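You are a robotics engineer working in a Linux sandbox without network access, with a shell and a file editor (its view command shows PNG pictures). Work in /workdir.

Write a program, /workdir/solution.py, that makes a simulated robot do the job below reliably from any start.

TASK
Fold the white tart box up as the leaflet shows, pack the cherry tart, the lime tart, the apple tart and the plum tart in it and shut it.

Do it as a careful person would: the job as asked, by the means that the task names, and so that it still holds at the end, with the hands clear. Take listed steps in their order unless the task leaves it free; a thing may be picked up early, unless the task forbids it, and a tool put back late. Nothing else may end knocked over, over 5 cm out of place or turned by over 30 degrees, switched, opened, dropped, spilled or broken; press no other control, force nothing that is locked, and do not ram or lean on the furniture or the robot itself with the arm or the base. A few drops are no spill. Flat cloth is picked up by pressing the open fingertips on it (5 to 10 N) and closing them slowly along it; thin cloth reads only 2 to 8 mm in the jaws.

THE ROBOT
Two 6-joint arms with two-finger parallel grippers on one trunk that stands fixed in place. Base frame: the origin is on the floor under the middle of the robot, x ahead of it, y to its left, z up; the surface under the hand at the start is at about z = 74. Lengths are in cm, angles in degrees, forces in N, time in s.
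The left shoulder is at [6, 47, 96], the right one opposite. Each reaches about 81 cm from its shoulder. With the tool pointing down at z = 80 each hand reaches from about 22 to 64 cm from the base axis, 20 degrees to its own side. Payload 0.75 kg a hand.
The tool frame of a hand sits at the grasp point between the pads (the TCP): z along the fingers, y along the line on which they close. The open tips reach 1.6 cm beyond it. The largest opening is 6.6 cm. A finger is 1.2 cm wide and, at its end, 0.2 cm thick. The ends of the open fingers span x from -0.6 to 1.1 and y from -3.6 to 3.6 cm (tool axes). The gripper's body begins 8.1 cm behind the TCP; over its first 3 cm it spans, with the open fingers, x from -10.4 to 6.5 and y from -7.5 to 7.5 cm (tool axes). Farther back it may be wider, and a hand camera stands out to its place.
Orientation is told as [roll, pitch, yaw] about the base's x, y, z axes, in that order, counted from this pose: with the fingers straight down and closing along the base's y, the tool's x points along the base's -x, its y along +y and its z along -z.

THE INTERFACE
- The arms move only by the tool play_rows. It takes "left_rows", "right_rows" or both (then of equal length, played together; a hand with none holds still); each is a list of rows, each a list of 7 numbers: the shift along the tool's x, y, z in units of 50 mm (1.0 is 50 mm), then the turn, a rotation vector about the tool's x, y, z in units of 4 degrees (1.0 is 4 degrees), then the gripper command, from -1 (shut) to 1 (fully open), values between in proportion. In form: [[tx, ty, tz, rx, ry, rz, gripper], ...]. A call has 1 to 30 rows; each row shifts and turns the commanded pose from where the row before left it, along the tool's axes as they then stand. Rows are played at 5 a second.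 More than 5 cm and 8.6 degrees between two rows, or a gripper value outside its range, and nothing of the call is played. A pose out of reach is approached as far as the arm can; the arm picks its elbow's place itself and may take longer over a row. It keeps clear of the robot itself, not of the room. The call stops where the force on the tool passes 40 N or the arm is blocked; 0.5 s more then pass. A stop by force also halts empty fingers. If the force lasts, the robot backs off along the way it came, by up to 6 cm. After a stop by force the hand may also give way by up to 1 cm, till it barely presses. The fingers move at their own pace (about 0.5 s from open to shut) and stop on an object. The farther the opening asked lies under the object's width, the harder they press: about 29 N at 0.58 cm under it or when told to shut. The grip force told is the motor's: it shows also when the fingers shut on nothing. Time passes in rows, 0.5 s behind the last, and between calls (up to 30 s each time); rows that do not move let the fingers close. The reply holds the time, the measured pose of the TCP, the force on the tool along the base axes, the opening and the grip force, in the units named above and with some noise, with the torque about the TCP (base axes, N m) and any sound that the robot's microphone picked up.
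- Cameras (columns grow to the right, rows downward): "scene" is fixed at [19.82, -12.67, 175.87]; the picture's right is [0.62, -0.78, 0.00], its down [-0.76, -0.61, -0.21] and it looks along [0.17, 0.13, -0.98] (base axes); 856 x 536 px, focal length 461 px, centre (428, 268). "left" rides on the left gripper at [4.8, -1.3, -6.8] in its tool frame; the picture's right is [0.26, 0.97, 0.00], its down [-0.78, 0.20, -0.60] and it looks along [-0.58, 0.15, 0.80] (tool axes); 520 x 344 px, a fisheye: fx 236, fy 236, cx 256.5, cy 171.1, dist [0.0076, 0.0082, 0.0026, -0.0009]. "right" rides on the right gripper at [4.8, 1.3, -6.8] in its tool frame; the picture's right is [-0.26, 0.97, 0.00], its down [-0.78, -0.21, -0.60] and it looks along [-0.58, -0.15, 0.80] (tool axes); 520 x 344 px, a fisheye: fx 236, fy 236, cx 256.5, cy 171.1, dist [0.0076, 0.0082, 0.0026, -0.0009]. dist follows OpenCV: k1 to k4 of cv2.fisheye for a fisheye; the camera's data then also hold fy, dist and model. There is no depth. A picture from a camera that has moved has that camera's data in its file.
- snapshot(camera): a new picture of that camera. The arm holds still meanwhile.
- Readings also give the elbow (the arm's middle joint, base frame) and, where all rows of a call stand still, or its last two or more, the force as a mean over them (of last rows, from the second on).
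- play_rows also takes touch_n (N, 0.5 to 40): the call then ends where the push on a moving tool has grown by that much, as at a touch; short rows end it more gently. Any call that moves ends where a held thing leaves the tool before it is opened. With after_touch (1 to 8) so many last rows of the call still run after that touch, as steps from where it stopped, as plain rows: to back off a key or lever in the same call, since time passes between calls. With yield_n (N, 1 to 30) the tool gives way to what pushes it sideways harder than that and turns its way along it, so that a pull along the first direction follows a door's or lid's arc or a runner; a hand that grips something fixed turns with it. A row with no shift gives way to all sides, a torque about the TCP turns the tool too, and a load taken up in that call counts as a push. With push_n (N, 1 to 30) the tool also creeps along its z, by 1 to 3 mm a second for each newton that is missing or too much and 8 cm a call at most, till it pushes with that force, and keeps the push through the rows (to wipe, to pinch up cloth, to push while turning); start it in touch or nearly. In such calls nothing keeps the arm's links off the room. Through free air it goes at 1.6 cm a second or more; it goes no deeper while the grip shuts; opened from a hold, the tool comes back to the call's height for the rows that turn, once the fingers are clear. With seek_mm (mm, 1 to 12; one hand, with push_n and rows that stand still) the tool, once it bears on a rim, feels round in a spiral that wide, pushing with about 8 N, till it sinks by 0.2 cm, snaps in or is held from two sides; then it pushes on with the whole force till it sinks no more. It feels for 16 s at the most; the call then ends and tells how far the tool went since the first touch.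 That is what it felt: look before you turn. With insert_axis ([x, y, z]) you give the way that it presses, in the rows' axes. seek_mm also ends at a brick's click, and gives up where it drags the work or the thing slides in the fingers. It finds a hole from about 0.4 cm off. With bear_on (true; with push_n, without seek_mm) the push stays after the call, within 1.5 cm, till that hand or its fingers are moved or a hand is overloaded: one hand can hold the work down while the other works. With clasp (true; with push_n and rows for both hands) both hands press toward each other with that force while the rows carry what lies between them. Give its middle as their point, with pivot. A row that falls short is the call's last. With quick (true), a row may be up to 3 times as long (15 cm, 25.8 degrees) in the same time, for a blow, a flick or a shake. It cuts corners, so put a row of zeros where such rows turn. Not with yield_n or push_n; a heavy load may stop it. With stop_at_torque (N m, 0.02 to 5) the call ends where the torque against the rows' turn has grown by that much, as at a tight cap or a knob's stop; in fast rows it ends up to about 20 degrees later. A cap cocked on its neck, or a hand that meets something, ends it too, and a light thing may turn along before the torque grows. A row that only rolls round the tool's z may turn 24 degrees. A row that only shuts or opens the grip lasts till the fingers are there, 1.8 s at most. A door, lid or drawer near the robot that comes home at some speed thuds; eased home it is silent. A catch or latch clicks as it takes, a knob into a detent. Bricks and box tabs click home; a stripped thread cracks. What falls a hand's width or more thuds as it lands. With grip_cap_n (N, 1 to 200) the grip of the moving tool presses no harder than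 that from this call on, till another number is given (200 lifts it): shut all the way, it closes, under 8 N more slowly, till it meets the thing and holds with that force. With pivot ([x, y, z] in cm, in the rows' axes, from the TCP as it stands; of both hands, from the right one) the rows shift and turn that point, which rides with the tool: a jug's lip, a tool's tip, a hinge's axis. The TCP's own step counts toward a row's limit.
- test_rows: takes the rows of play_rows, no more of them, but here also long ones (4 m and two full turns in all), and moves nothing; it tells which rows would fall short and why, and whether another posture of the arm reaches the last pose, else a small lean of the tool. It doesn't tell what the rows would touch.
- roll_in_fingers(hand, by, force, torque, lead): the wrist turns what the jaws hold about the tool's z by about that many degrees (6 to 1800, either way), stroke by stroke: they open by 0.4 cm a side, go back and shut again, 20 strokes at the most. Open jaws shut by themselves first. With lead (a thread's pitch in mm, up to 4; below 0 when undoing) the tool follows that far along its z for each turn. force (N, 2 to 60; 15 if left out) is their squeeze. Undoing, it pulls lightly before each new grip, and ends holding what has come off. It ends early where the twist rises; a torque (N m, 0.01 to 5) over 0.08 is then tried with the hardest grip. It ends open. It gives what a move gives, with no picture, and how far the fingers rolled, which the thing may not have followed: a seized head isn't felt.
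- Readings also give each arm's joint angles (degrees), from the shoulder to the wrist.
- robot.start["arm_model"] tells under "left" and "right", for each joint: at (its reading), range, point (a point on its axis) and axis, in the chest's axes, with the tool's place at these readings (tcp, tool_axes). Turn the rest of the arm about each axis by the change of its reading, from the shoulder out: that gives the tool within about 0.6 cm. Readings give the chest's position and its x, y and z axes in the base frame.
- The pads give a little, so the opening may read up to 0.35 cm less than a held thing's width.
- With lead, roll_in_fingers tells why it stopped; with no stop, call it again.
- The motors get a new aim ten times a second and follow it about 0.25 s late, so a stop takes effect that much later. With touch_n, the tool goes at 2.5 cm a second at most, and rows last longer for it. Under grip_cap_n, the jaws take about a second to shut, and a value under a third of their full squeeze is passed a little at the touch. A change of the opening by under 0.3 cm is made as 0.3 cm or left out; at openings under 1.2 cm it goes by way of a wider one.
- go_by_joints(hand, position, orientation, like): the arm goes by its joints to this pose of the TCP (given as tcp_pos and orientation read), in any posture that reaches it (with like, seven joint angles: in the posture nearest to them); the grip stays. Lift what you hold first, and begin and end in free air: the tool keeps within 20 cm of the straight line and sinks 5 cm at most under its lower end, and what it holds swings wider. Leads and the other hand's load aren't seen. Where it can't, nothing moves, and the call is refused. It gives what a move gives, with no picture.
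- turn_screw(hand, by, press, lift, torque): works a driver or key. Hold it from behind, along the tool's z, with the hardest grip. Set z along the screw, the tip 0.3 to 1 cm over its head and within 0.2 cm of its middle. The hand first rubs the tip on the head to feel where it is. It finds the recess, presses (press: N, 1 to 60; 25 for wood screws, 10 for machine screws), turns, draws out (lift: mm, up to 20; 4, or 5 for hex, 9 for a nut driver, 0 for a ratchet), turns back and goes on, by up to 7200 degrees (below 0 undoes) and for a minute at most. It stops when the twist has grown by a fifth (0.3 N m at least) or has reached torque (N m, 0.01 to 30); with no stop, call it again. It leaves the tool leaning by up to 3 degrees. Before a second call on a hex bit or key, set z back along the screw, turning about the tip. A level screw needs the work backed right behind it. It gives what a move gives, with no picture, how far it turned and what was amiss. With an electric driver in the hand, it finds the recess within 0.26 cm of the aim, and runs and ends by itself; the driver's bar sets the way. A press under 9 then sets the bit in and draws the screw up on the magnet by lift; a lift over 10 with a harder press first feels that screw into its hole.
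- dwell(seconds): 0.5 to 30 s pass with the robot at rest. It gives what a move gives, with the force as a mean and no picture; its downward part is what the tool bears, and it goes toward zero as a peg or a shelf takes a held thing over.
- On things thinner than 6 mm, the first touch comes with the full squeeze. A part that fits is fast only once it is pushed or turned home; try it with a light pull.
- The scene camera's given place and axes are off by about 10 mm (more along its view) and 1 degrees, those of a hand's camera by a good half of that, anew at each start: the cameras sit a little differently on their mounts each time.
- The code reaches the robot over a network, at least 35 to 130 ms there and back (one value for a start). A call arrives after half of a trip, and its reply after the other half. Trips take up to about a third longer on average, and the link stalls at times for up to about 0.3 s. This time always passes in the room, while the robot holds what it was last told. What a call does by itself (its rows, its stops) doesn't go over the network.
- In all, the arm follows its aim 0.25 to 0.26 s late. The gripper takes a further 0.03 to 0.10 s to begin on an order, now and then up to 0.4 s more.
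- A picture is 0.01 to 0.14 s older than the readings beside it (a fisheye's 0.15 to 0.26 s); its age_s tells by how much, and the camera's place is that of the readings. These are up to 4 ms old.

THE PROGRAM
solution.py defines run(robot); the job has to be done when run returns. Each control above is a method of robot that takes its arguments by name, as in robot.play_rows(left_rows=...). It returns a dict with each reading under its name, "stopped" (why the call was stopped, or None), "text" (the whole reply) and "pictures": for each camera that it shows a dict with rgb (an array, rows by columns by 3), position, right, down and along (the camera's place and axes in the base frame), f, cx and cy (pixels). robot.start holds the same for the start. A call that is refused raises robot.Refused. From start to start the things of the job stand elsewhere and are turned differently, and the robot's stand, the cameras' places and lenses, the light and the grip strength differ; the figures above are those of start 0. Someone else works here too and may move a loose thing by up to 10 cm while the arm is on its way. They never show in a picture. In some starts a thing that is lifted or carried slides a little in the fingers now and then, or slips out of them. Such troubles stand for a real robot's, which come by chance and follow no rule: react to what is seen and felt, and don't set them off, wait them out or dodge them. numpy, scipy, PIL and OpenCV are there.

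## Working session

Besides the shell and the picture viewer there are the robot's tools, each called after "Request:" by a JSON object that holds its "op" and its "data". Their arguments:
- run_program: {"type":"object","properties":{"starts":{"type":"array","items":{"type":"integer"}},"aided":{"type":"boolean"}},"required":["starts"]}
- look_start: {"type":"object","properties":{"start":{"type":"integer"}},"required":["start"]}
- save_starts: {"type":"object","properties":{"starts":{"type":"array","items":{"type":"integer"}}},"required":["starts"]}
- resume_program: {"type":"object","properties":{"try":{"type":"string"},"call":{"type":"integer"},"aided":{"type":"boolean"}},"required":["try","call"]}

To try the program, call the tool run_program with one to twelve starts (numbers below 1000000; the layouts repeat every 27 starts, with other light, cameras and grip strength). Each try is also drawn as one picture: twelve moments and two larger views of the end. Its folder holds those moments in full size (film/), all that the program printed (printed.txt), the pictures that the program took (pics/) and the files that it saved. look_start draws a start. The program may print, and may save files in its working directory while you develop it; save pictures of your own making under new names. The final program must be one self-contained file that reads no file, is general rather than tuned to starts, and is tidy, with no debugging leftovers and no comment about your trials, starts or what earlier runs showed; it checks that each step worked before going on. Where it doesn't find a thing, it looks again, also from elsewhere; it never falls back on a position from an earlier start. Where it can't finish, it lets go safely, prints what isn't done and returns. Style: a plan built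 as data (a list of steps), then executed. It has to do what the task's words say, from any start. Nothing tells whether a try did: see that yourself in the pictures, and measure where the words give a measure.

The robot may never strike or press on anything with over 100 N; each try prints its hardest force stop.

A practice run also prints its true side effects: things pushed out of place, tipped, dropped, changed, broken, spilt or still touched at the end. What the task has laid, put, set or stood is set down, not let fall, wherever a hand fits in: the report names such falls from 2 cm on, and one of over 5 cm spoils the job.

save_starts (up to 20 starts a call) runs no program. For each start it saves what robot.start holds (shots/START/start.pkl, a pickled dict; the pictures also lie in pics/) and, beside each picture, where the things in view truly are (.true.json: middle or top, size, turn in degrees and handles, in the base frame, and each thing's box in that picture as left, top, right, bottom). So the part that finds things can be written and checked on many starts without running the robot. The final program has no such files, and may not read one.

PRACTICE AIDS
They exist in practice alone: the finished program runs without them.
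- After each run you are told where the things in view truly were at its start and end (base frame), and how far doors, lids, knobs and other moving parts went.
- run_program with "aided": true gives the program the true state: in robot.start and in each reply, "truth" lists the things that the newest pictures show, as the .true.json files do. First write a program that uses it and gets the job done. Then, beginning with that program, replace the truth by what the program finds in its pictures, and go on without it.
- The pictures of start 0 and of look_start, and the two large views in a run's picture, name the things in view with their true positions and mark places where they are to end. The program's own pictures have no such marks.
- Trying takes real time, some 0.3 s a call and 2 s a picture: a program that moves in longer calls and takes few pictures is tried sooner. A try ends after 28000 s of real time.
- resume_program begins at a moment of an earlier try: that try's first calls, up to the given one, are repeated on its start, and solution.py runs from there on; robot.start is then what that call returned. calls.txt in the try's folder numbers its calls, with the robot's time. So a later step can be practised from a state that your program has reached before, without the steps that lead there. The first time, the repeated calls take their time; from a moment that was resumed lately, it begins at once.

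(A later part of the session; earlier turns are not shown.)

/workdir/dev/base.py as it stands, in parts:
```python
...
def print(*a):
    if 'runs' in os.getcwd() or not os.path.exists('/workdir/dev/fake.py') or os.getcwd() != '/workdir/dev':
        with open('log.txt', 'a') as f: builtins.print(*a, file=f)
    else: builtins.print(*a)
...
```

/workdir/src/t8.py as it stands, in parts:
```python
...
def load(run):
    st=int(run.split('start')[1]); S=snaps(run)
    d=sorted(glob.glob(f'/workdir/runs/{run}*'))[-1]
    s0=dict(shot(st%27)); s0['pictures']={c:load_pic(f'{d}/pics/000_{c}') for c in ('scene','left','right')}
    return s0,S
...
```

```bash
cd /workdir/src && cat e_ops.py z_dev.py x3.py lg.py sn.py
```

```text
from d_job import *  # dev


# ---------------------------------------------------------------- folding a panel that lies on the table

SPRING_KEEP, SPRING_BACK = 0.565, 13.0    # a crease keeps this share of what it is folded beyond so many degrees
PINCH_FROM = 30
HARD = 20
STROKES = 10
LENGTH = {'side': 5.15, 'wing': 4.43, 'flap': 4.2, 'inner': 5.0}


def fold_for(rest):
    """How far a crease has to be folded to come to rest at this angle."""
    return rest / SPRING_KEEP + SPRING_BACK


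class Crease:
    """Poses of a hand whose jaws close across a crease, with the inner finger on the panel that stays down."""

    def __init__(self, box, name, station, finger, lean=0):
        _, at, way, _ = PANELS[name]
        self.out = box.R @ [*way, 0]
        self.axis = np.cross(self.out, Z)
        self.origin = box.point(*np.where(way, at, station))
        self.level = tool(sin(lean) * self.axis - cos(lean) * Z, -finger * self.out)
        self.finger = finger

    def pose(self, inside, z, tilt, width, press=0.0, inward=0.0, command=None, share=0.0, rows=1):
        """The inner fingertip is `inside` the crease at height z, and the outer one is raised by `tilt` degrees."""
        R = rot(self.axis, tilt) @ self.level
        tip = fingertip(self.level, self.finger, width)
        point = self.origin - inside * self.out + z * Z
        across = np.array([0, -self.finger * width * share, 0])
        return Pose(point + R @ across, R, tip + across, width if command is None else command,
                    -press * Z - inward * self.out, rows)


def stroke_moves(crease, length, angle, wanted, tilt):
    """One stroke that folds a panel from where it rests toward the angle wanted: a list of (poses, options).

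    The inner finger pins the box down. The outer one takes the panel's edge along as the hand tips over,
    and, once the panel stands high enough not to slip off, draws it in.
    """
    span = length * cos(angle) + CARD / 2 * sin(angle)
    inside = min(WIDE - 0.6 - span, length + 0.2)
    height = length * sin(angle)
    level, press, under = -2.6, 14, 0.8

    def width(tilt):
        return inside * cos(tilt) + np.sqrt(max(length ** 2 - (height + inside * sin(tilt)) ** 2, 0))

    def reached(tilt):
        return 90 + tilt + np.degrees(np.arcsin(min(inside * cos(tilt) / length, 1)))

    pinch = angle > PINCH_FROM
    start = [crease.pose(inside, height + 4, level, WIDE), crease.pose(inside, CARD + 0.4, level, WIDE, rows=2),
             crease.pose(inside, CARD, level, WIDE, press, share=0.12, rows=3)]
    turn = [crease.pose(inside, CARD, level, inside + span, press, command=inside + span - under, share=0.12, rows=3)]
    turn += [crease.pose(inside, CARD, t, width(t), press, 2, width(t) - under) for t in tilt * np.array([0.22, 0.6, 1])]
    closed, draw = width(tilt), []
    if pinch:
        folded = min(wanted, reached(tilt))
        closed = min((inside * sin(folded) + CARD) / sin(folded - tilt), closed - under)
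        draw = [crease.pose(inside, CARD, tilt, w, force, 2)
                for w, force in np.linspace((width(tilt) - under, 10), (closed, max(10, HARD * (folded > 135))), 6)]
        draw += [crease.pose(inside, CARD, tilt, closed, max(10, HARD * (folded > 135)), 2, closed - 0.4, rows=10 if folded > 135 else 2)]
    back = [crease.pose(inside, CARD, tilt, w, 5) for w in np.linspace(closed, WIDE, int((WIDE - closed) / 0.6) + 3)]
    back += [crease.pose(inside, 3, tilt * 0.7, WIDE), crease.pose(inside, 8, tilt * 0.3, WIDE), crease.pose(9, 11, 0, WIDE)]
    back += back[-1:] * 2
    return [(start, {}), (turn, {'grip_cap_n': 9}), (draw, {'grip_cap_n': 30}), (back, {})]


def crease_panel(job, name, rest, peak, end, station, again=0):
    """Fold a panel up from the table, stroke by stroke, until it stays at the angle `rest`."""
    side, length = job.hand(end), LENGTH[name.strip('+-')]

    standing = [other for other in CREASES if name not in carried_by(other)
                and sum(job.box.fold[crease] for crease in carried_by(other)) > 20]

    def merit(finger, lean=0, tilt=40, insides=(1, 4)):
        crease = Crease(job.box, name, station, finger, lean)
        least = 1.5
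        for pose in [crease.pose(insides[0], CARD, 0, WIDE), crease.pose(insides[0], CARD, tilt, 5),
                     crease.pose(insides[1], CARD, tilt, 1.5)]:
            middles, radii = hand_spheres(pose.p, pose.R, pose.width)
            room = (job.box.distance(middles, standing) - radii).min() + 0.7 if standing else np.inf
            least = min(least, ease(side, pose.p, pose.R), room)
        facing_box = np.sign(crease.level[:, 0] @ (crease.origin - job.box.point(0, -5)))
        return least + 0.3 * facing_box - abs(lean) / 20 + tilt / 12

    finger = max((1, -1), key=merit)
    job.park(OTHER[side])
    job.travel(**{side: Crease(job.box, name, station, finger).pose(9, 11, 0, WIDE)})
    for strokes_left in range(STROKES, -1, -1):
        job.look(SIGN, [([name], np.arange(0, 108, 3))])
        angle = job.box.fold[name]
        if angle > rest and not again:
            return
        again -= angle > rest
        if not strokes_left:
            raise Failed(f'the {name} would not fold')
        inside = min(WIDE - 0.6 - length * cos(angle), length)
        choices = [(lean, tilt) for lean in (-18, -9, 0, 9, 18) for tilt in (32, 36, 40, 44)] if angle > PINCH_FROM else [
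            (0, tilt) for tilt in ((44,) if name == 'inner' else (32, 36, 40, 44))]
        lean, tilt = max(choices, key=lambda choice: merit(finger, *choice, (inside, inside)))
        log('   stroke', finger, lean, tilt)  # log
        for poses, options in stroke_moves(Crease(job.box, name, station, finger, lean), length, angle, peak, tilt):
            if poses:
                job.arms.go({side: poses}, **options)
            if poses and options.get('grip_cap_n') == 30: job.view(OTHER[side])  # log


# ---------------------------------------------------------------- moving and holding the box

def drag_box(job, x, y):
    """Slide the blank under the fingertips to where both hands reach all of it."""
    yaw = 180 * round(job.box.yaw / 180)
    spots, press, friction = {1: 11, -1: -19}, 8, 0.45
    for slack in (1, 1, 1.5, 2.5):
        box = job.box
        if np.hypot(box.x - x, box.y - y) < slack and abs(box.yaw - yaw) < 3 * slack:
            return

        def pressing(end, share, z, down=0.0, along=0.0):
            share *= 1.07
            moved = Box(box.x + share * (x - box.x), box.y + share * (y - box.y), box.yaw + share * (yaw - box.yaw))
            spot = 3 * job.near, spots[end]
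            way = moved.R.T @ unit(Box(x, y, yaw).point(*spot) - box.point(*spot))
            return Stance(moved, -90 * end).at(*spot, z, 3, push=along * way - down * Z, rows=2)

        job.travel(**{job.hand(end): pressing(end, 0, 2) for end in spots})
        job.arms.go({job.hand(end): [pressing(end, 0, CARD + 0.3), pressing(end, 0, CARD, press)]
                     + [pressing(end, share, CARD, press, friction * press) for share in np.linspace(0, 1, 6)]
                     + [pressing(end, 1, CARD, press, friction * press), pressing(end, 1, CARD, press),
                        pressing(end, 1, CARD + 0.5), pressing(end, 1, 11)] for end in spots}, rest=2)
        job.box = Box(x, y, yaw, box.fold)
        job.look(SIGN)
    raise Failed('the blank would not slide into reach')


def hold(job, end, v=5.0, lean=25, press=13):
    """Pin the box's floor down with the hand from that end."""
    stance, side = Stance(job.box, 90 + 90 * job.near, -90 * end, lean), job.hand(end)

    def at(z, down=0.0):
        return stance.at(0, v * end, z, 1, (0, end, 0), -down * Z, rows=2)

    job.travel(**{side: at(2)})
    job.arms.go({side: [at(CARD + 0.3), at(CARD, press)]})


def fold_ear(job, end, sign):
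    """Sweep an ear round with one fingertip, low down, and pinch it onto its side wall so that it stays in."""
    name = f"{'front' if end > 0 else 'back'} ear{'+' if sign > 0 else '-'}"
    side = job.hand(end)
    mirror = np.array([sign, end, 1])
    wall = 8.15 + 5 * cos(job.box.fold['side' + name[-1]])

    def finger(u, v, z, lean, width=WIDE, push=(0, 0, 0), **more):
        stance = Stance(job.box, 90 * end, -90 * end, lean)
        return stance.at(*mirror * [u, v, z], width, (-sign, 0, 0), mirror * push, **more)

    job.travel(**{side: finger(wall + 2.4, 12.3, 8, 40, 0.6)})
    job.arms.go({side: [finger(wall + 2.4, 12.3, 1.4, 40, 0.6), finger(8.2, 12.3, 1.4, 40, 1.5), finger(5.3, 11.0, 1.9, 40),
                        finger(4.2, 9.3, 2.3, 33), finger(4.0, 7.2, 2.3, 25, 6, (0, -1, 0)),
                        finger(4.6, 5.0, 2.2, 20, 5.2, (0, -1, 0))]}, step=1.5)
    job.view(job.hand(-end))  # log
    job.arms.go({side: [finger(5.5, 3.9, 2.0, 18, 4.1), finger(6.4, 3.4, 1.8, 18, 3), finger(7.2, 3.2, 1.8, 18, 2),
                        finger(7.8, 3.2, 1.8, 18, 1.2), finger(7.8, 3.2, 1.8, 18, 1.2, command=0.3, rows=3)]}, grip_cap_n=16)
    job.view(job.hand(-end))  # log
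    job.arms.go({side: [finger(6.4, 3.2, 1.8, 18, 2.1, rows=2), finger(4.8, 3.6, 2.2, 18, 3.6, rows=2), finger(3.6, 5, 2.8, 18, 4.7, rows=2),
                        finger(1.8, 6, 3.3, 18, 6.4, rows=3), finger(1.8, 6, 3.3, 18, 6.4), finger(2.2, 6.5, 5, 18), finger(2.5, 7, 10, 10)]}, step=2, rest=2)


def fold_ears(job, end):
    """Turn in both ears at one end of the box."""
    names = {sign: f"{'front' if end > 0 else 'back'} ear{'+' if sign > 0 else '-'}" for sign in (1, -1)}
    for _ in range(3):
        job.survey([([name], np.arange(-16, 112, 4)) for name in names.values()])
        todo = [sign for sign, name in names.items() if job.box.fold[name] < 60]
        if not todo:
            return
        job.park(job.hand(end))
        hold(job, -end)
        for sign in todo:
            fold_ear(job, end, sign)
    raise Failed('the ears would not stay in')


def roll_front(job):
    """Raise the front wall with the outer finger, and roll the inner wall down over the ears with the other."""
    side = job.hand(1)

    def finger(which, v, z, lean, width, push=(0, 0, 0), **more):
        return Stance(job.box, 90 + 90 * job.near, -90, lean).at(0, v, z, width, (0, which, 0), push, **more)

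    def lifting(radius, angle, along=0.0, inward=0.0, lean=42):
        push = 0, -along * sin(angle) - inward * cos(angle), along * cos(angle) - inward * sin(angle)
        return finger(1, 8.15 + radius * cos(angle), 0.15 + radius * sin(angle), lean, WIDE, push)

    def rolling(v, z, lean, push, outside=8.45):
        return finger(-1, v, z, lean, (outside - v) / cos(lean), push)

    job.travel(**{side: finger(1, 18, 7, 42, WIDE)})
    job.arms.go({side: [finger(1, 16.5, 1, 42, WIDE), lifting(7, 3.5), lifting(6, 4), lifting(5.85, 4, 0, 5)]
                 + [lifting(5.85, angle, 4, 5) for angle in range(12, 70, 8)]}, step=1.2)
    job.view(job.hand(-1))  # log
    job.arms.go({side: [lifting(5.9, 52, 2, 3), lifting(6, 36), lifting(7.2, 22), lifting(7, 8), lifting(5, 13)]}, step=1.2)
    job.view(job.hand(-1))  # log
    job.arms.go({side: [lifting(4.8, angle, 4, 0, 35 + angle * 0.3) for angle in (25, 40, 55, 70, 84)]}, step=1.2)
    job.view(job.hand(-1))  # log
    job.arms.go({side: [rolling(6.0, 10.2, 63, (0, 0, 0), 8.6), rolling(6.0, 8.2, 52, (0, -1, -3), 8.5), rolling(6.1, 6.6, 38, (0, 0, -8), 8.5)]}, step=1, grip_cap_n=200)
    job.view(job.hand(-1))  # log
    job.arms.go({side: [rolling(5.9, 5.6, 28, (0, -1, -10))]}, step=0.5)
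    job.view(job.hand(-1))  # log
    job.arms.go({side: [rolling(5.8, 4.4, 18, (0, -1, -10))]}, step=0.5)
    job.view(job.hand(-1))  # log
    job.arms.go({side: [rolling(5.9, 3.0, 8, (0, 0, -7))]}, step=0.5)
    job.view(job.hand(-1))  # log
    for k in range(2):
        job.arms.go({side: [finger(-1, 7.0, 1.6, 0, 1.4, (0, 0, -8), rows=3), finger(-1, 7.3, 1.3, 0, 1.0, (0, 0, -8), command=0, rows=5)]})
        job.view(job.hand(-1))  # log
        w = job.arms[side].opening + 0.8
        job.arms.go({side: [finger(-1, 8.3 - w, 2.5, 0, w, (0, 0, 0), rows=3)]})
        job.view(job.hand(-1))  # log
    job.arms.go({side: [finger(-1, 6.5, 1.5, 0, 2.6, rows=3), finger(-1, 6.5, 9, 0, 2.6)]}, step=2, rest=2)
    job.view(side)  # log
    job.box = job.box.but({'front': 90, 'rim': 90, 'inner': 90})


# ================================================================ dev harness
import os, pickle, builtins, time, json
np.set_printoptions(precision=2, suppress=True, linewidth=220)
DRY = os.getcwd().startswith('/workdir/src')
def log(*a):
    if DRY: builtins.print(*a)
    else:
        with open('log.txt', 'a') as f: builtins.print(*a, file=f)
def start_no():
    try: return int(os.getcwd().split('start')[-1])
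    except Exception: return int(os.environ.get('START', 0))
NAMES = {'front':'front wall','rim':'wall top','inner':'inner wall','back':'back wall','lid':'lid','flap':'lid flap',
 'side+':'left side','side-':'right side','wing+':'left lid wing','wing-':'right lid wing',
 'front ear+':'left front ear','front ear-':'right front ear','back ear+':'left back ear','back ear-':'right back ear'}
class Spy:
    """logs every call"""
    def __init__(s, robot, n=0):
        s.r = robot; s.start = robot.start; s.n = n; s.Refused = getattr(robot, 'Refused', Exception); s.last = s.moved = robot.start; s.truth = {}; s.frame = None
        s.note(robot.start)
    def note(s, r):
        s.seen = {t['name']: t for t in r.get('truth') or []}; s.truth.update(s.seen)
    def play_rows(s, **k):
        r = s.r.play_rows(**k); s.n += 1; s.last = s.moved = r
        extra = [l for l in r['text'].split('\n') if not l.startswith(('clock', 'left_', 'right_', 'chest', 'left joints', 'right joints', 'stops so'))]
        if extra: log('   !!', extra)
        return r
    def snapshot(s, camera):
        r = s.r.snapshot(camera=camera); s.n += 1; s.note(r)
        if s.seen:
            b = s.seen.get('white tart box')
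            log(f'   [{s.n}] {camera} TRUTH', b and (b['centre'], b['yaw'] % 360 - 180, b['tilt']),
                {k: s.seen['white tart box ' + v]['now'] for k, v in NAMES.items() if abs(s.seen.get('white tart box ' + v, {'now': 0})['now']) > .9})
        if not DRY:
            with open('snaps.pkl', 'ab') as f: pickle.dump((s.n, camera, {k: v for k, v in (s.moved | r).items() if k not in ('text', 'arm_model')}), f)
        return r
    def __getattr__(s, name):
        def call(**k):
            r = getattr(s.r, name)(**k); s.n += 1; s.last = r; return r
        return call
def cheat(job):
    T = job.robot.truth
    job.box = job.box.but({k: T['white tart box ' + v]['now'] for k, v in NAMES.items() if 'white tart box ' + v in T})
_go = Arms.go
def spy_go(self, poses, step=3.5, turn=7.0, rest=0, **options):
    spy = self.robot
    ways = {h: self[h].route(poses[h], step, turn) if h in poses else [(*self[h].want, self[h].width, 0, 0)] for h in SHOULDER}
    n = max(map(len, ways.values()))
    g = min((hand_gap(*(w[min(i, len(w) - 1)][:3] for w in ways.values())), i) for i in range(n))
    if g[0] < 1.5: log('   !!GAP', spy.n + 1, np.round(g, 1))
    for h in poses:
        e = min((ease(h, *w[:2]), i) for i, w in enumerate(ways[h]))
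        if e[0] < 0: log('   !!EASE', spy.n + 1, h, np.round(e, 1), joints_for(h, *ways[h][e[1]][:2]))
        f = min((lambda P, r: (P[6:, 2] - r[6:]).min() - 74)(*hand_spheres(*w[:3])) for w in ways[h])
        if f < .5: log('   !!FLOOR', spy.n + 1, h, round(f, 1))
    ok = None
    try: _go(self, poses, step, turn, rest, **options)
    except Stopped as e: ok = e
    box = spy.frame() if spy.frame else Box(0, 0, 0); B, c = box.R, box.point(0, 0)
    for h in poses:
        a = self[h]; tip = poses[h][-1].tip; p, R = a.true_pose(); w = poses[h][-1]
        f = lambda p, R: B.T @ (p + R @ tip - c)
        log(f"[{spy.n}] t={spy.last['clock']:.0f} {h[0]} want {f(w.p, w.R)} off {f(p, R) - f(w.p, w.R)} r {(B.T @ np.degrees(logm(R @ w.R.T))).round(1)} F {(B.T @ a.force).round(0)} T {(B.T @ a.torque)} w {a.opening} gf {spy.last[h + '_finger_force']}")
    if ok: raise ok
Arms.go = spy_go
class Pick(pickle.Pickler):
    def persistent_id(self, obj): return obj.__name__ if isinstance(obj, type) and obj.__module__ == __name__ else None
class Unpick(pickle.Unpickler):
    def persistent_load(self, name): return globals()[name]
def dev_run(robot, plan, resume=None, stop=None):
    """resume=(folder, step): go on from the state saved before that step"""
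    first = 0
    if resume:
        first = resume[1]; n, job = Unpick(open(f'/workdir/runs/{resume[0]}/state{first}.pkl', 'rb')).load()
        spy = Spy(robot, n); job.robot = job.arms.robot = spy
    else:
        spy = Spy(robot); job = Job(spy)
    spy.frame = lambda: job.box or Box(0, 0, 0)
    def save(k):
        job.robot = job.arms.robot = None
        with open('/tmp/state.pkl' if DRY else f'state{k}.pkl', 'wb') as f: Pick(f).dump((spy.n, job))
        job.robot = job.arms.robot = spy
    for k, (step, *args) in list(enumerate(plan))[first:stop]:
        save(k); log(f'STEP {k} after call {spy.n} t={spy.last["clock"]:.0f}', step.__name__, args)
        try: attempt(job, step, *args)
        except Failed as e: log('FAILED', e); builtins.print('FAILED', e); return
    save(k + 1); log(f'STEP {k + 1} after call {spy.n} t={spy.last["clock"]:.0f}')
def park(job, end): job.park(job.hand(end))
def peek(job): cheat(job); job.survey(); job.view('scene')
PLAN = [(find_box,), (drag_box, 40.7, 4), (crease_panel, 'inner', 22, 90, 1, 0), (drag_box, 38.3, 2.5), (crease_panel, 'side+', 76, 160, 1, 6.5, 1), (drag_box, 39.2, 2.5), (crease_panel, 'side-', 76, 160, 1, 5, 1),
        (fold_ears, 1), (fold_ears, -1), (park, 1), (hold, -1, 5.5, 30), (roll_front,), (peek,)]
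_attempt = attempt
def attempt(job, step, *a): (step(job, *a) if step is roll_front else _attempt(job, step, *a))
def run(robot): dev_run(robot, PLAN)
# lg.py RUN from to [moves] : short log
import sys,re,glob
L=open(sorted(glob.glob(f'/workdir/runs/{sys.argv[1]}*'))[-1]+'/log.txt').read().split('\n'); a,b=int(sys.argv[2]),int(sys.argv[3]); mv=len(sys.argv)>4
step=-1; last=None; T={}
for l in L:
    if l.startswith('STEP'): step=int(l.split()[1])
    if not a<=step<=b: continue
    if l.startswith('[') and not mv: continue
    if 'TRUTH' in l:
        h,t=l.split('TRUTH'); i=t.index('{'); d={k:v for k,v in eval(t[i:]).items() if abs(v)>2 or abs(T.get(k,0))>2}; ch={k:v for k,v in d.items() if abs(v-T.get(k,0))>0.9}; T.update(ch)
        if not ch and t[:i]==last: continue
        last=t[:i]; l=h+t[:i]+str(ch)
    if 'SEE' in l:
        i,j=l.index('{'),l.index('}')+1; d=eval(l[i:j]); l=l[:i]+str({k:d.get(k,0) for k in set(d)|set(T) if abs(d.get(k,0)-T.get(k,0))>3})+l[j:]
    l=re.sub(r' T \[.*?\]','',l); l=re.sub(r' +',' ',l).replace('want ','').replace("'",'').replace('[ ','[').replace(' ]',']').replace('. ',' ').replace('.]',']')
    print(l[:170])
# sn.py RUN cols width n n n ... : montage of the snapshots with these call numbers
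import sys
from util import *
runs=sys.argv[1].split(','); ims=[]; lab=[]
for run in runs:
    S={n:(c,r) for n,c,r in snaps(run)}
    for n in map(int,sys.argv[4:]):
        if n in S: c,r=S[n]; ims.append(r['pictures'][c]['rgb']); lab.append(f'{run[-2:]}:{n} {c}')
montage(ims,int(sys.argv[2]),int(sys.argv[3]),labels=lab)
```

```bash
cd /workdir && ls; ls start0 start0/pics; cat src/x8.py; python3 - <<'E'
import json
d=json.load(open('/workdir/start0/pics/000_scene.json')); print(d)
E
ls shots | head -40; sed -n 1,200p runs/046_start9/log.txt | cut -c1-200 | tail -70
```

```text
dev
pics
runs
shots
solution.py
src
start0
start0:
pics

start0/pics:
000_left.json
000_left.png
000_right.json
000_right.png
000_scene.json
000_scene.png
def probe(job, name, end, station, finger):
    side, length = job.hand(end), LENGTH[name.strip('+-')]
    job.park(OTHER[side])
    job.travel(**{side: Crease(job.box, name, station, finger).pose(9, 11, 0, WIDE)})
    for level, share in ((-1.8, .12), (-2.6, .12), (-3.4, .12), (-4.2, .12), (-5, .12)):
        job.look(SIGN)
        c = Crease(job.box, name, station, finger); inside = WIDE - .6 - length
        log('LEVEL', name, level)
        job.arms.go({side: [c.pose(inside, 2, level, WIDE), c.pose(inside, CARD + .4, level, WIDE, rows=2), c.pose(inside, CARD, level, WIDE, 14, share=share, rows=3)]})
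        job.arms.go({side: [c.pose(inside, CARD, level, inside + length, 14, command=inside + length - .8, share=share, rows=3)]}, rest=2, grip_cap_n=12)
        job.arms.go({side: [c.pose(inside, CARD, 3, inside + length, 14, 2, command=inside + length - .8, rows=2)]}, rest=1, grip_cap_n=12)
        job.view(OTHER[side])
        job.arms.go({side: [c.pose(inside, CARD, 0, WIDE, 8, rows=3), c.pose(9, 11, 0, WIDE)]}, rest=2)
PLAN = [(find_box,), (drag_box, 38.5, 3), (probe, 'inner', 1, 0, 1), (probe, 'side+', 1, 6.5, -1)]
def run(robot): dev_run(robot, PLAN)
{'position': [19.82, -12.67, 175.87], 'right': [0.6246, -0.781, 0.0], 'down': [-0.7631, -0.6103, -0.2127], 'along': [0.1661, 0.1328, -0.9771], 'f': 460.8, 'cx': 428.0, 'cy': 268.0, 'age_s': 0.06}
0
1
10
11
12
13
14
15
16
17
18
19
2
20
21
22
23
24
25
26
3
4
5
6
7
8
9
   [46] left TRUTH ([38.3, 2.3, 74.2], 1.0, 0) {}
   [47] right TRUTH ([38.3, 2.3, 74.2], 1.0, 0) {}
   SEE [38.76  1.75  1.26] {} 0.8
LEVEL inner -4.2
[48] t=63 l want [-0.   13.69  0.24] off [0.   0.22 0.26] r [ 0.  -0.  -0.2] F [-1. -1. 25.] T [ 0.83 -0.01  0.18] w 6.55 gf 0.1
[49] t=65 l want [-0.   13.62  0.25] off [0.06 1.06 0.07] r [1.3 0.8 0.2] F [-6. 11. 28.] T [ 0.47 -0.18  0.08] w 5.42 gf 7.2
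[50] t=66 l want [-0.  12.9  0.3] off [0.15 0.71 0.02] r [0.5 0.8 0.7] F [-6. 11. 22.] T [-0.52 -0.14  0.01] w 5.02 gf 0.1
   [51] right TRUTH ([38.4, 2.2, 74.2], 2.0, 0) {}
[52] t=68 l want [ 0.   4.9 11. ] off [-0.01 -0.02 -0.33] r [ 0.1  0.2 -0.3] F [-2.  4. -2.] T [-0.03 -0.06 -0.1 ] w 6.59 gf 0.0
   [53] left TRUTH ([38.5, 1.4, 74.2], 2.0, 0) {}
   [54] right TRUTH ([38.5, 1.4, 74.2], 2.0, 0) {}
   SEE [39.    0.84  1.62] {} 0.81
LEVEL inner -5
[55] t=71 l want [ 0.   13.69  0.23] off [0.05 0.1  0.36] r [ 0.   0.  -0.1] F [ 1. -2. 26.] T [ 0.89 -0.05  0.31] w 6.57 gf 0.1
[56] t=72 l want [-0.   13.62  0.24] off [0.08 1.03 0.15] r [1.4 0.6 0.2] F [-8. 12. 28.] T [ 0.77 -0.21  0.12] w 5.28 gf 2.9
[57] t=74 l want [-0.  12.9  0.3] off [0.19 0.83 0.02] r [0.3 0.7 0.7] F [-5. 11. 20.] T [-0.49 -0.17 -0.01] w 5.04 gf 0.1
   [58] right TRUTH ([38.6, 1.3, 74.2], 2.0, 0) {}
[59] t=76 l want [-0.   4.9 11. ] off [-0.27 -0.34  0.14] r [-0.   0.  -0.2] F [-5.  6. -1.] T [-0.02 -0.1  -0.12] w 6.59 gf 0.2
STEP 3 after call 59 t=76 probe ['side+', 1, 6.5, -1]
[60] t=79 l want [ 2.45  6.05 12.6 ] off [-0.1  -0.1   0.05] r [-0.3 -0.1 -0.3] F [-7.  7.  0.] T [-0.05 -0.14 -0.1 ] w 6.59 gf 0.1
   [61] left TRUTH ([38.6, 0.5, 74.2], 2.0, 0) {}
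   [62] right TRUTH ([38.6, 0.5, 74.2], 2.0, 0) {}
   SEE [39.04 -0.07  1.45] {} 0.79
LEVEL side+ -1.8
   !!EASE 63 left [-0.9  8. ] [-42.69  82.82  14.98  -1.26  83.5   46.01]
[63] t=82 l want [8.09 6.5  0.28] off [-0.11  0.25  0.09] r [0.2 0.4 0. ] F [-7.  7. 20.] T [-0.08  0.64 -0.06] w 6.59 gf 0.1
   !!EASE 64 left [-0.8  0. ] [-42.76  82.32  15.98  -1.26  82.99  45.96]
[64] t=84 l want [8.02 6.5  0.28] off [0.11 0.24 0.1 ] r [ 0.2 -0.1  0. ] F [-0.  2. 13.] T [-0.    0.3  -0.09] w 5.55 gf 11.4
[65] t=85 l want [7.3 6.5 0.3] off [0.11 0.28 0.09] r [ 0.3  0.4 -0. ] F [10. -4. 12.] T [ 0.01  0.56 -0.26] w 5.51 gf 8.5
   [66] right TRUTH ([38.5, 0.4, 74.1], 2.0, 0) {'side+': 5.9}
[67] t=87 l want [-0.85  6.5  11.  ] off [ 0.01 -0.12 -0.21] r [ 0.1  0.2 -0.2] F [ 7. -9. -1.] T [ 0.01 -0.04 -0.11] w 6.59 gf 0.1
   [68] left TRUTH ([38.1, 0.4, 74.2], 3.0, 0) {}
   [69] right TRUTH ([38.1, 0.4, 74.2], 3.0, 0) {}
   SEE [38.51 -0.1   2.49] {} 0.8
LEVEL side+ -2.6
   !!EASE 70 left [-0.2  8. ] [-42.78  80.56  19.66  -1.87  81.62  45.03]
[70] t=90 l want [8.09 6.5  0.26] off [0.02 0.45 0.11] r [ 0.7  0.  -0.2] F [-1.  0. 21.] T [ 0.07 -0.4   0.08] w 6.46 gf 0.0
   !!EASE 71 left [-0.1  0. ] [-42.85  80.17  20.42  -1.87  81.23  44.97]
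[71] t=91 l want [8.02 6.5  0.27] off [0.31 0.42 0.11] r [ 0.2 -0.3 -0. ] F [ 7. -5. 13.] T [ 0.12  0.46 -0.19] w 5.83 gf 10.5
[72] t=92 l want [7.3 6.5 0.3] off [0.28 0.43 0.1 ] r [0.1 0.2 0.3] F [ 9. -3. 12.] T [ 0.03  0.49 -0.24] w 5.81 gf 11.8
   [73] right TRUTH ([38.3, 0.4, 74.1], 3.0, 0) {'side+': 6.8}
[74] t=95 l want [-0.85  6.5  11.  ] off [-0.09 -0.35 -0.34] r [ 0.2  0.3 -0. ] F [ 6. -8. -2.] T [-0.03 -0.08 -0.09] w 6.59 gf 0.0
   [75] left TRUTH ([37.8, 0.4, 74.2], 4.0, 0) {}
   [76] right TRUTH ([37.8, 0.4, 74.2], 4.0, 0) {}
   SEE [38.23 -0.16  3.27] {} 0.8
LEVEL side+ -3.4
[77] t=97 l want [8.09 6.5  0.25] off [0.26 0.11 0.13] r [ 0.1 -0.7 -0.3] F [-3.  1. 19.] T [ 0.06 -0.61  0.17] w 6.52 gf 0.1
[78] t=99 l want [8.02 6.5  0.26] off [0.43 0.13 0.1 ] r [ 0.  -0.6 -0.2] F [ 9. -8. 10.] T [-0.    0.3  -0.14] w 5.47 gf 7.1
[79] t=100 l want [7.3 6.5 0.3] off [0.39 0.19 0.1 ] r [-0.4  0.1  0.3] F [11. -7. 10.] T [0.05 0.42 0.01] w 5.45 gf 6.2
   [80] right TRUTH ([38.0, 0.4, 74.1], 4.0, 0) {'side+': 6.3}
[81] t=102 l want [-0.85  6.5  11.  ] off [-0.25 -0.12  0.01] r [ 0.1  0.2 -0.2] F [ 6. -8. -1.] T [-0.01  0.   -0.11] w 6.59 gf 0.0
   [82] left TRUTH ([37.5, 0.4, 74.1], 5.0, 0) {}
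   [83] right TRUTH ([37.5, 0.4, 74.1], 5.0, 0) {}
   SEE [37.89 -0.06  4.38] {} 0.8
LEVEL side+ -4.2
[84] t=105 l want [8.09 6.5  0.24] off [0.24 0.29 0.28] r [ 0.6 -0.2 -0.2] F [-11.  11.  23.] T [ 0.09 -0.5   0.24] w 6.46 gf 0.1
[85] t=106 l want [8.02 6.5  0.25] off [0.91 0.32 0.12] r [-0.3 -1.3  0.2] F [11. -8. 10.] T [ 0.14  0.17 -0.12] w 5.21 gf 0.0
[86] t=108 l want [7.3 6.5 0.3] off [0.52 0.41 0.08] r [-0.2 -0.2  0.9] F [11. -6. 11.] T [ 0.    0.31 -0.03] w 5.19 gf 0.0
   [87] right TRUTH ([37.2, 0.4, 74.2], 5.0, 0) {}
[88] t=110 l want [-0.85  6.5  11.  ] off [-0.07 -0.27 -0.24] r [ 0.   0.3 -0.3] F [ 6. -9. -2.] T [-0.02 -0.06 -0.08] w 6.57 gf 0.0
   [89] left TRUTH ([36.3, 0.3, 74.1], 6.0, 0) {}
   [90] right TRUTH ([36.3, 0.3, 74.1], 6.0, 0) {}
   SEE [36.72 -0.19  6.1 ] {} 0.82
LEVEL side+ -5
[91] t=113 l want [8.09 6.5  0.23] off [-0.    0.12  0.33] r [ 0.3 -0.4 -0.3] F [-2.  1. 21.] T [ 0.2  -0.43  0.34] w 6.42 gf 0.2
[92] t=114 l want [8.02 6.5  0.24] off [0.79 0.13 0.18] r [-0.3 -1.5 -0.1] F [ 9. -7. 10.] T [ 0.07 -0.27 -0.17] w 5.21 gf 0.6
[93] t=115 l want [7.3 6.5 0.3] off [0.31 0.26 0.07] r [-0.4  0.1  0.7] F [ 9. -7. 10.] T [ 0.04  0.29 -0.02] w 5.07 gf 0.1
   [94] right TRUTH ([36.1, 0.3, 74.2], 7.0, 0) {}
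[95] t=118 l want [-0.85  6.5  11.  ] off [-0.12 -0.08  0.03] r [ 0.2  0.1 -0.3] F [ 6. -8. -2.] T [-0.03 -0.1  -0.12] w 6.57 gf 0.1
STEP 4 after call 95 t=118
```

View /workdir/start0/pics/000_scene.png

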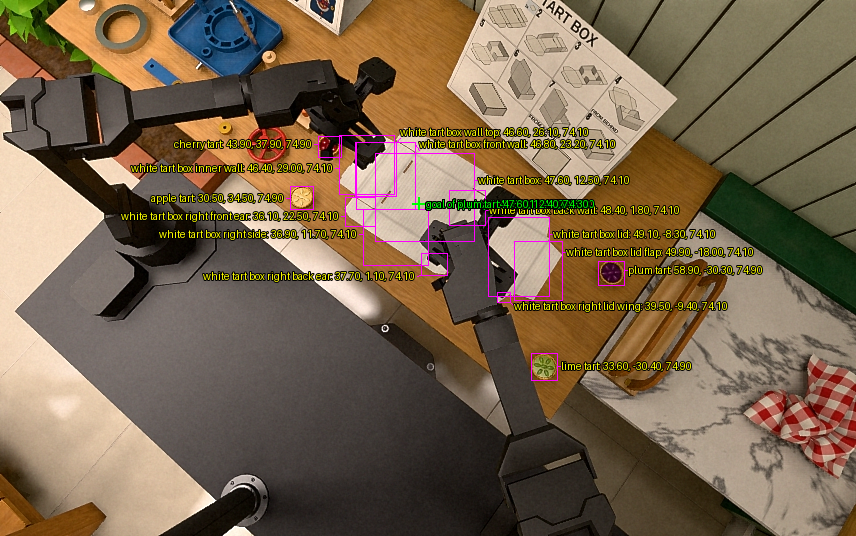

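```bash
cd /workdir && ls dev pics | head -60; python3 - <<'E'
import json,glob
f=glob.glob('/workdir/shots/0/pics/*scene*true.json')[0]
d=json.load(open(f))
for t in d if isinstance(d,list) else d.get('things',d): print(t)
E
```

```text
dev:
avg.png
base.py
bot.py
bot0.py
e1.py
e10.py
e11.py
e12.py
e13.py
e14.py
e15.py
e16.py
e17.py
e18.py
e2.py
e3.py
e4.py
e5.py
e6.py
e7.py
e8.py
e9.py
fake.py
kin.py
log.pkl
mk.sh
mont.py
ortho.py
shape.py
state.pkl
tipcal.py

pics:
{'name': 'white tart box', 'centre': [47.6, 12.5, 74.1], 'size': [16.3, 16.3, 0.3], 'yaw': -176.0, 'tilt': 0, 'foot_top_z': [74.0, 74.3], 'box': [375, 153, 474, 241]}
{'name': 'cherry tart', 'centre': [43.9, 37.9, 74.9], 'size': [5.3, 5.3, 1.8], 'yaw': -152.0, 'tilt': 0, 'foot_top_z': [74.0, 75.8], 'box': [318, 136, 341, 157]}
{'name': 'white tart box inside', 'top': [47.6, 12.4, 74.3], 'size': [13.6, 12.6], 'yaw': -176.0}
{'name': 'lime tart', 'centre': [33.6, -30.4, 74.9], 'size': [5.3, 5.3, 1.8], 'yaw': -63.0, 'tilt': 0, 'foot_top_z': [74.0, 75.8], 'box': [531, 353, 557, 380]}
{'name': 'apple tart', 'centre': [30.5, 34.5, 74.9], 'size': [5.3, 5.3, 1.8], 'yaw': -79.0, 'tilt': 0, 'foot_top_z': [74.0, 75.8], 'box': [290, 186, 313, 209]}
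{'name': 'plum tart', 'centre': [58.9, -30.3, 74.9], 'size': [5.3, 5.3, 1.8], 'yaw': -46.0, 'tilt': 0, 'foot_top_z': [74.0, 75.8], 'box': [598, 261, 624, 285]}
{'name': 'white tart box right lid wing', 'centre': [39.5, -9.4, 74.1], 'handles': [[38.1, -10.7, 74.1]], 'moves': 'turns', 'axis': [-0.07, 1.0, 0.0], 'pivot': [41.5, -8.9, 74.1], 'now': 0.0, 'shut_open': [90.0, 0.0], 'box': [497, 292, 510, 302]}
{'name': 'white tart box right front ear', 'centre': [36.1, 22.5, 74.1], 'handles': [[36.4, 24.8, 74.1]], 'moves': 'turns', 'axis': [1.0, 0.07, 0.0], 'pivot': [36.3, 19.5, 74.1], 'now': -0.0, 'shut_open': [90.0, 0.0], 'box': [345, 197, 375, 226]}
{'name': 'white tart box front wall', 'centre': [46.8, 23.2, 74.1], 'moves': 'turns', 'axis': [1.0, 0.07, 0.0], 'pivot': [47.0, 20.7, 74.1], 'now': -0.0, 'shut_open': [90.0, 0.0], 'box': [356, 142, 415, 209]}
{'name': 'white tart box wall top', 'centre': [46.6, 26.1, 74.1], 'moves': 'turns', 'axis': [1.0, 0.07, 0.0], 'pivot': [46.6, 25.8, 74.1], 'now': -0.0, 'shut_open': [90.0, 0.0], 'box': [355, 142, 396, 196]}
{'name': 'white tart box right back ear', 'centre': [37.7, 1.1, 74.1], 'handles': [[38.3, -1.1, 74.1]], 'moves': 'turns', 'axis': [-1.0, -0.07, 0.0], 'pivot': [37.4, 3.9, 74.1], 'now': 0.0, 'shut_open': [90.0, 0.0], 'box': [421, 253, 447, 275]}
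{'name': 'white tart box inner wall', 'centre': [46.4, 29.0, 74.1], 'handles': [[46.2, 30.7, 74.1]], 'moves': 'turns', 'axis': [1.0, 0.07, 0.0], 'pivot': [46.5, 26.4, 74.1], 'now': -0.0, 'shut_open': [90.0, 0.0], 'box': [339, 135, 394, 194]}
{'name': 'white tart box right side', 'centre': [36.9, 11.7, 74.1], 'moves': 'turns', 'axis': [-0.07, 1.0, 0.0], 'pivot': [39.5, 11.9, 74.1], 'now': -0.0, 'shut_open': [90.0, 0.0], 'box': [363, 209, 428, 265]}
{'name': 'white tart box lid', 'centre': [49.1, -8.3, 74.1], 'moves': 'turns', 'axis': [-1.0, -0.07, 0.0], 'pivot': [48.6, -0.7, 74.1], 'now': 0.0, 'shut_open': [90.0, 0.0], 'box': [488, 217, 549, 296]}
{'name': 'white tart box back wall', 'centre': [48.4, 1.8, 74.1], 'moves': 'turns', 'axis': [-1.0, -0.07, 0.0], 'pivot': [48.2, 4.4, 74.1], 'now': -0.0, 'shut_open': [90.0, 0.0], 'box': [449, 190, 485, 225]}
{'name': 'white tart box lid flap', 'centre': [49.9, -18.0, 74.1], 'handles': [[50.0, -19.4, 74.1]], 'moves': 'turns', 'axis': [-1.0, -0.07, 0.0], 'pivot': [49.7, -15.9, 74.1], 'now': 0.0, 'shut_open': [90.0, 0.0], 'box': [514, 241, 562, 300]}
```

```bash
cd /workdir && ls runs | tail -22; ls runs/040_start19; for r in 038_start19 039 040 041 042 043; do echo == $r; python3 src/lg.py $r 10 10 1 | cut -c1-150 | head -40; done
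```

```text
032_start0
032_start16
032_start9
033_start16
033_start19
034_start16
034_start19
035_start16
035_start19
036_start19
037_start19
038_start19
039_start19
040_start19
041_start19
042_start19
043_start19
044_start19
045_start16
045_start19
046_start16
046_start9
calls.txt
film
film.png
log.txt
pics
printed.txt
snaps.pkl
solution.py
state10.pkl
state11.pkl
state12.pkl
== 038_start19
STEP 10 after call 170 t=326 roll_front []
[171] t=330 l [0.45 15.62 10.4] off [-0.19 -0.11 -0.13] r [0.2 -0 -0] F [-5 1 1] w 6.57 gf 0.0
[172] t=332 l [-0 11.76 4.01] off [0.17 0.37 -0.19] r [-0.2 -0 0.8] F [-1 4 -3] w 6.6 gf 0.7
 [173] right ([38.0, -1.0, 74.1], -5.0, 0) {front: 10.1, rim: 8.8, inner: 109.0, side+: 81.0, side-: 85.2, front ear+: 90.1, front ear-: 93.5, back ea
[174] t=334 l [0 8.81 3.74] off [-0.41 -0.71 0.24] r [-0.4 0 -0.1] F [-5 4 2] w 6.57 gf 0.0
 [175] right ([38.0, -1.0, 74.1], -5.0, 0) {rim: 1.4, inner: 66.4}
[176] t=336 l [0 4.9 3.8] off [-0.09 0.62 -0.65] r [0.8 0.2 0.3] F [-5 7 1] w 3.57 gf 0.0
 [177] right ([38.0, -1.0, 74.1], -5.0, 0) {inner: 65.4}
[178] t=337 l [0 6.8 1.9] off [-0.2 0.2 -0.29] r [0.3 -0.2 0.3] F [-6 7 2] w 1.65 gf 0.0
[180] t=339 l [-0 7.3 1.5] off [-0.35 0.14 -0.53] r [0.3 -0.1 0.3] F [1 -1 2] w 0.24 gf 0.0
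[182] t=342 l [-0 6.5 9] off [-0.2 0.02 -0.44] r [0.4 -0.1 -0.1] F [-0 -0 -4] w 2.64 gf 0.0
== 039
STEP 10 after call 170 t=326 roll_front []
[171] t=330 l [0.45 16.62 10.4] off [-0.21 -0.05 -0.05] r [0.4 -0.1 -0] F [-5 2 2] w 6.57 gf 0.0
 !! [stopped in row 11 (left hand): the force on the tool passed its limit at 40 N (the readings are from after the stop); the commanded pose is now t
[172] t=333 l [-0 14 0] off [0.22 0.22 0.23] r [-0.8 0.6 1.4] F [-0 -2 0] w 6.54 gf 0.0
FAILED stopped in row 11 (left hand): the force on the tool passed its limit at 40 N (the readings are from after the stop); the commanded pose is now

== 040
STEP 10 after call 170 t=326 roll_front []
[171] t=330 l [0.45 16.62 10.4] off [-0.21 -0.05 -0.05] r [0.4 -0.1 -0] F [-5 2 2] w 6.57 gf 0.0
[172] t=332 l [-0 14 0.55] off [-0.21 0.14 -0.18] r [-0.1 1 0.9] F [-8 13 5] w 6.6 gf 1.2
 [173] right ([38.0, -1.0, 74.1], -5.0, 0) {rim: 2.9, inner: 64.3, side+: 81.0, side-: 85.2, front ear+: 90.1, front ear-: 93.5, back ear+: 92.1, back
[174] t=334 l [-0 13.7 1.9] off [-0.16 0.28 -0.53] r [-0 1.2 0.9] F [-4 10 -4] w 6.6 gf 1.4
 [175] right ([38.0, -1.0, 74.1], -5.0, 0) {front: 9.7}
[176] t=336 l [-0 11.26 3.11] off [0.54 2.45 -1.2] r [1.4 1.3 2.2] F [-3 15 -4] w 6.6 gf 1.9
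 [177] right ([38.4, -1.2, 74.1], -6.0, 0) {front: 14.6, rim: 4.9, inner: 68.0}
[178] t=337 l [0 8.81 3.74] off [2.25 3.48 -0.11] r [0.8 0.1 4.1] F [-10 27 14] w 6.6 gf 0.9
 [179] right ([39.2, -1.8, 74.1], -10.0, 0) {front: 33.1, rim: 8.6, inner: 81.9}
[180] t=339 l [0 4.9 3.8] off [1.24 1.65 -0.27] r [0.8 -0.3 1.3] F [-3 7 4] w 3.75 gf 0.3
 [181] right ([39.2, -1.8, 74.1], -10.0, 0) {front: 16.8, rim: 9.9, inner: 140.5}
[182] t=340 l [0 6.8 1.9] off [0.59 0.61 0.04] r [0 -0.7 0.8] F [-3 7 4] w 1.65 gf 0.4
 [183] right ([39.2, -1.8, 74.1], -10.0, 0) {front: 12.9, inner: 154.7}
[184] t=342 l [-0 7.3 1.5] off [0.69 0.42 0.22] r [-0.2 -0.9 0.8] F [3 -0 9] w 0.3 gf 0.5
 [185] right ([39.2, -1.8, 74.1], -10.0, 0) {rim: 13.5, front ear-: 88.0}
[186] t=345 l [-0 6.5 9] off [-0.05 0.03 -0.19] r [0.4 -0.2 0] F [-0 1 -4] w 2.58 gf 0.1
 [187] left ([39.2, -1.7, 74.1], -10.0, 0) {front: 13.9, rim: 2.9, inner: 88.1, side-: 84.2, front ear-: 93.4}
== 041
STEP 10 after call 170 t=326 roll_front []
[171] t=330 l [0.45 16.62 10.4] off [-0.21 -0.05 -0.05] r [0.4 -0.1 -0] F [-5 2 2] w 6.57 gf 0.0
[172] t=334 l [0 10.34 5.57] off [0.17 -0.25 0.33] r [-1 -0.3 0.7] F [-1 6 3] w 6.57 gf 0.1
 [173] right ([38.1, -1.1, 74.1], -5.0, 0) {front: 66.9, rim: 6.7, inner: 79.0, side+: 81.0, side-: 85.2, front ear+: 90.1, front ear-: 93.5, back ear
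[174] t=336 l [0 13.02 1.27] off [-0.16 0.11 -0.33] r [0.2 -0.2 -0.1] F [-4 2 2] w 6.57 gf 0.1
 [175] right ([38.1, -1.0, 74.1], -5.0, 0) {front: 30.6, rim: 3.1, inner: 64.7}
[176] t=338 l [0 8.88 4.29] off [-0.28 -0.26 -0.18] r [-0.3 0 0.3] F [-5 6 1] w 6.6 gf 0.9
 [177] right ([38.1, -1.0, 74.1], -5.0, 0) {front: 85.6}
[178] t=340 l [0 4.9 3.8] off [0.12 -0.08 0.48] r [-0.7 -0.6 0] F [-6 5 10] w 3.63 gf 0.2
 [179] right ([38.1, -1.0, 74.1], -5.0, 0) {front: 90.6, rim: 11.2, inner: 108.0, side+: 81.9}
[180] t=342 l [0 6.8 1.9] off [0.15 -0.84 1.72] r [-1.6 -1.2 0] F [-7 6 19] w 3.12 gf 17.7
 [181] right ([38.1, -1.0, 74.1], -5.0, 0) {rim: 18.5, inner: 113.0, side+: 83.4, front ear-: 91.0}
[182] t=344 l [-0 7.3 1.5] off [0.16 -0.76 1.69] r [-1 -1.3 -0.1] F [-2 2 21] w 2.67 gf 17.9
 [183] right ([38.1, -1.0, 74.1], -5.0, 0) {rim: 23.8, inner: 118.4, side+: 84.8, front ear-: 89.6}
[184] t=346 l [-0 6.5 9] off [-0.22 -0.13 -0.44] r [0.4 -0.1 -0.2] F [0 -1 -3] w 2.61 gf 0.0
 [185] left ([37.9, -0.8, 74.1], -4.0, 0) {front: 51.3, rim: 9.9, inner: 69.3, side+: 82.8}
== 042
STEP 10 after call 170 t=326 roll_front []
[171] t=330 l [0.45 16.62 10.4] off [-0.21 -0.05 -0.05] r [0.4 -0.1 -0] F [-5 2 2] w 6.57 gf 0.0
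[172] t=334 l [0 10.34 5.57] off [0.16 -0.14 0.25] r [-0.7 -0.2 0.6] F [-1 6 3] w 6.57 gf 0.0
 [173] right ([38.0, -1.0, 74.1], -5.0, 0) {front: 63.1, rim: 7.8, inner: 86.5, side+: 81.0, side-: 85.2, front ear+: 90.1, front ear-: 93.5, back ear
[174] t=336 l [0 13.02 1.27] off [-0.15 0.1 -0.28] r [-0 -0.1 -0] F [-5 4 2] w 6.57 gf 0.0
 [175] right ([38.1, -1.0, 74.1], -5.0, 0) {front: 26.9, rim: 3.0, inner: 64.6}
[176] t=338 l [0 8.88 4.29] off [-0.27 -0.23 -0.14] r [-0.5 0 0.5] F [-5 6 1] w 6.6 gf 0.9
 [177] right ([38.1, -1.0, 74.1], -5.0, 0) {front: 85.3}
[178] t=340 l [0 4.4 3.6] off [0.16 -0.01 0.36] r [-0.2 -0.7 0.2] F [-5 4 10] w 4.11 gf 0.2
 [179] right ([38.1, -1.0, 74.1], -5.0, 0) {front: 90.6, rim: 11.5, inner: 108.7, side+: 82.0}
[180] t=342 l [0 6 2] off [0.18 -0.55 1.2] r [-1.4 -1.1 0.1] F [-5 5 18] w 3.36 gf 27.8
 [181] right ([38.1, -1.0, 74.1], -5.0, 0) {front: 89.5, rim: 20.6, inner: 113.0, side+: 83.5, front ear-: 90.5}
[182] t=344 l [-0 7.3 1.3] off [0.2 -0.49 1.65] r [-0.7 -1 -0.1] F [-2 1 24] w 2.13 gf 26.2
 [183] right ([38.1, -1.0, 74.1], -5.0, 0) {rim: 34.4, inner: 118.5, side+: 85.8, front ear-: 89.6}
[184] t=345 l [-0 5.57 2] off [-0.04 0.1 -0.16] r [0.3 -0 0.2] F [-5 6 1] w 2.79 gf 2.8
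 [185] right ([38.1, -1.0, 74.1], -5.0, 0) {rim: 28.8, inner: 123.3, side+: 86.8, side-: 86.9}
[186] t=348 l [-0 7.3 1.3] off [0.03 0.14 0.44] r [0.1 -0.4 -0] F [3 -3 8] w 0.81 gf 24.4
 [187] right ([38.1, -1.0, 74.1], -5.0, 0) {front: 90.5, rim: 58.1, inner: 121.2}
[188] t=350 l [-0 6.89 2] off [-0.03 0.11 0.06] r [0 -0.1 -0.1] F [-3 1 -0] w 1.5 gf 2.0
 [189] right ([38.1, -1.0, 74.1], -5.0, 0) {rim: 50.7, inner: 119.1, side+: 87.7}
[190] t=352 l [-0 7.3 1.3] off [0.03 0.14 0.69] r [0 -0.5 -0] F [-1 -0 22] w 0.81 gf 32.6
 [191] right ([38.2, -1.0, 74.1], -5.0, 0) {rim: 58.6, inner: 120.8, side-: 87.9}
[192] t=353 l [-0 6.89 2] off [-0.34 0.12 -0.64] r [0.6 0.2 0] F [3 -3 -1] w 1.47 gf 1.4
 [193] right ([38.2, -1.0, 74.1], -5.0, 0) {rim: 51.9, inner: 119.7}
[194] t=356 l [-0 7.3 1.3] off [-0.27 0.17 0.03] r [0.7 0.2 -0] F [-1 -0 15] w 0.81 gf 27.8
 [195] right ([38.2, -1.0, 74.1], -5.0, 0) {rim: 58.7, inner: 120.7}
[196] t=357 l [-0 6.89 2] off [-0.4 0.16 -0.65] r [0.5 0 -0.1] F [2 -2 0] w 1.47 gf 1.8
 [197] right ([38.2, -1.0, 74.1], -5.0, 0) {rim: 52.6, inner: 119.2}
[198] t=360 l [-0 6.5 9] off [0.06 0.04 -0.26] r [0.3 0 -0.2] F [1 -2 -4] w 2.55 gf 0.1
 [199] left ([38.2, -1.0, 74.1], -5.0, 0) {front: 52.0, rim: 31.2, inner: 71.8, side+: 82.8, side-: 86.0, front ear+: 88.9}
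== 043
```

```bash
cd /workdir && for r in 043 044; do echo == $r; python3 src/lg.py $r 9 12 1 | cut -c1-170 | tail -24; done; sed -n '/^def roll_front/,/^# =====/p' runs/042_start19/solution.py; python3 src/sn.py 042 3 520 179 181 183 187 189 199
```

```text
== 043
== 044
def roll_front(job):
    """Raise the front wall with the outer finger, and roll the inner wall down over the ears with the other."""
    side = job.hand(1)

    def finger(which, v, z, lean, width, push=(0, 0, 0), **more):
        return Stance(job.box, 90 + 90 * job.near, -90, lean).at(0, v, z, width, (0, which, 0), push, **more)

    def lifting(radius, angle, along=0.0, inward=0.0):
        push = 0, -along * sin(angle) - inward * cos(angle), along * cos(angle) - inward * sin(angle)
        return finger(1, 8.15 + radius * cos(angle), 0.15 + radius * sin(angle), 42, WIDE, push)

    def rolling(v, z, lean, push, outside=8.45):
        return finger(-1, v, z, lean, (outside - v) / cos(lean), push)

    job.travel(**{side: finger(1, 18, 7, 42, WIDE)})
    job.arms.go({side: [finger(1, 16.5, 1, 42, WIDE), lifting(7, 3.5), lifting(6, 4), lifting(5.85, 4, 0, 5)]
                 + [lifting(5.85, angle, 4, 5) for angle in range(12, 70, 8)]}, step=1.2)
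    job.view(job.hand(-1))  # log
    job.arms.go({side: [lifting(5.9, 52, 2, 3), lifting(6, 36), lifting(7.2, 22), lifting(7, 8), lifting(5, 13)]}, step=1.2)
    job.view(job.hand(-1))  # log
    job.arms.go({side: [lifting(4.2, angle, 4) for angle in (25, 40, 55, 70, 80)]}, step=1.2)
    job.view(job.hand(-1))  # log
    job.arms.go({side: [rolling(4.1, 7.0, 35, (0, 0, 0), 8.7), rolling(3.9, 5.4, 22, (0, 0, -1), 8.6), rolling(4.4, 3.6, 10, (0, 1, -4))]}, step=1, grip_cap_n=200)
    job.view(job.hand(-1))  # log
    job.arms.go({side: [rolling(5.2, 2.5, 3, (0, 1, -5)), rolling(6, 2, 0, (0, 0, -5))]}, step=0.7)
    job.view(job.hand(-1))  # log
    for k in range(4):
        job.arms.go({side: [finger(-1, 7.3, 1.3, 0, 1.0, (0, 0, -6), command=0, rows=8)]})
        job.view(job.hand(-1))  # log
        w = job.arms[side].opening + 0.6
        job.arms.go({side: [finger(-1, 8.3 - w, 2, 0, w, (0, 0, 0), rows=3)]})
        job.view(job.hand(-1))  # log
    job.arms.go({side: [finger(-1, 6.5, 1.5, 0, 2.6, rows=3), finger(-1, 6.5, 9, 0, 2.6)]}, step=2, rest=2)
    job.view(side)  # log
    job.box = job.box.but({'front': 90, 'rim': 90, 'inner': 90})


# ================================================================ dev harness
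(1560, 688)
```

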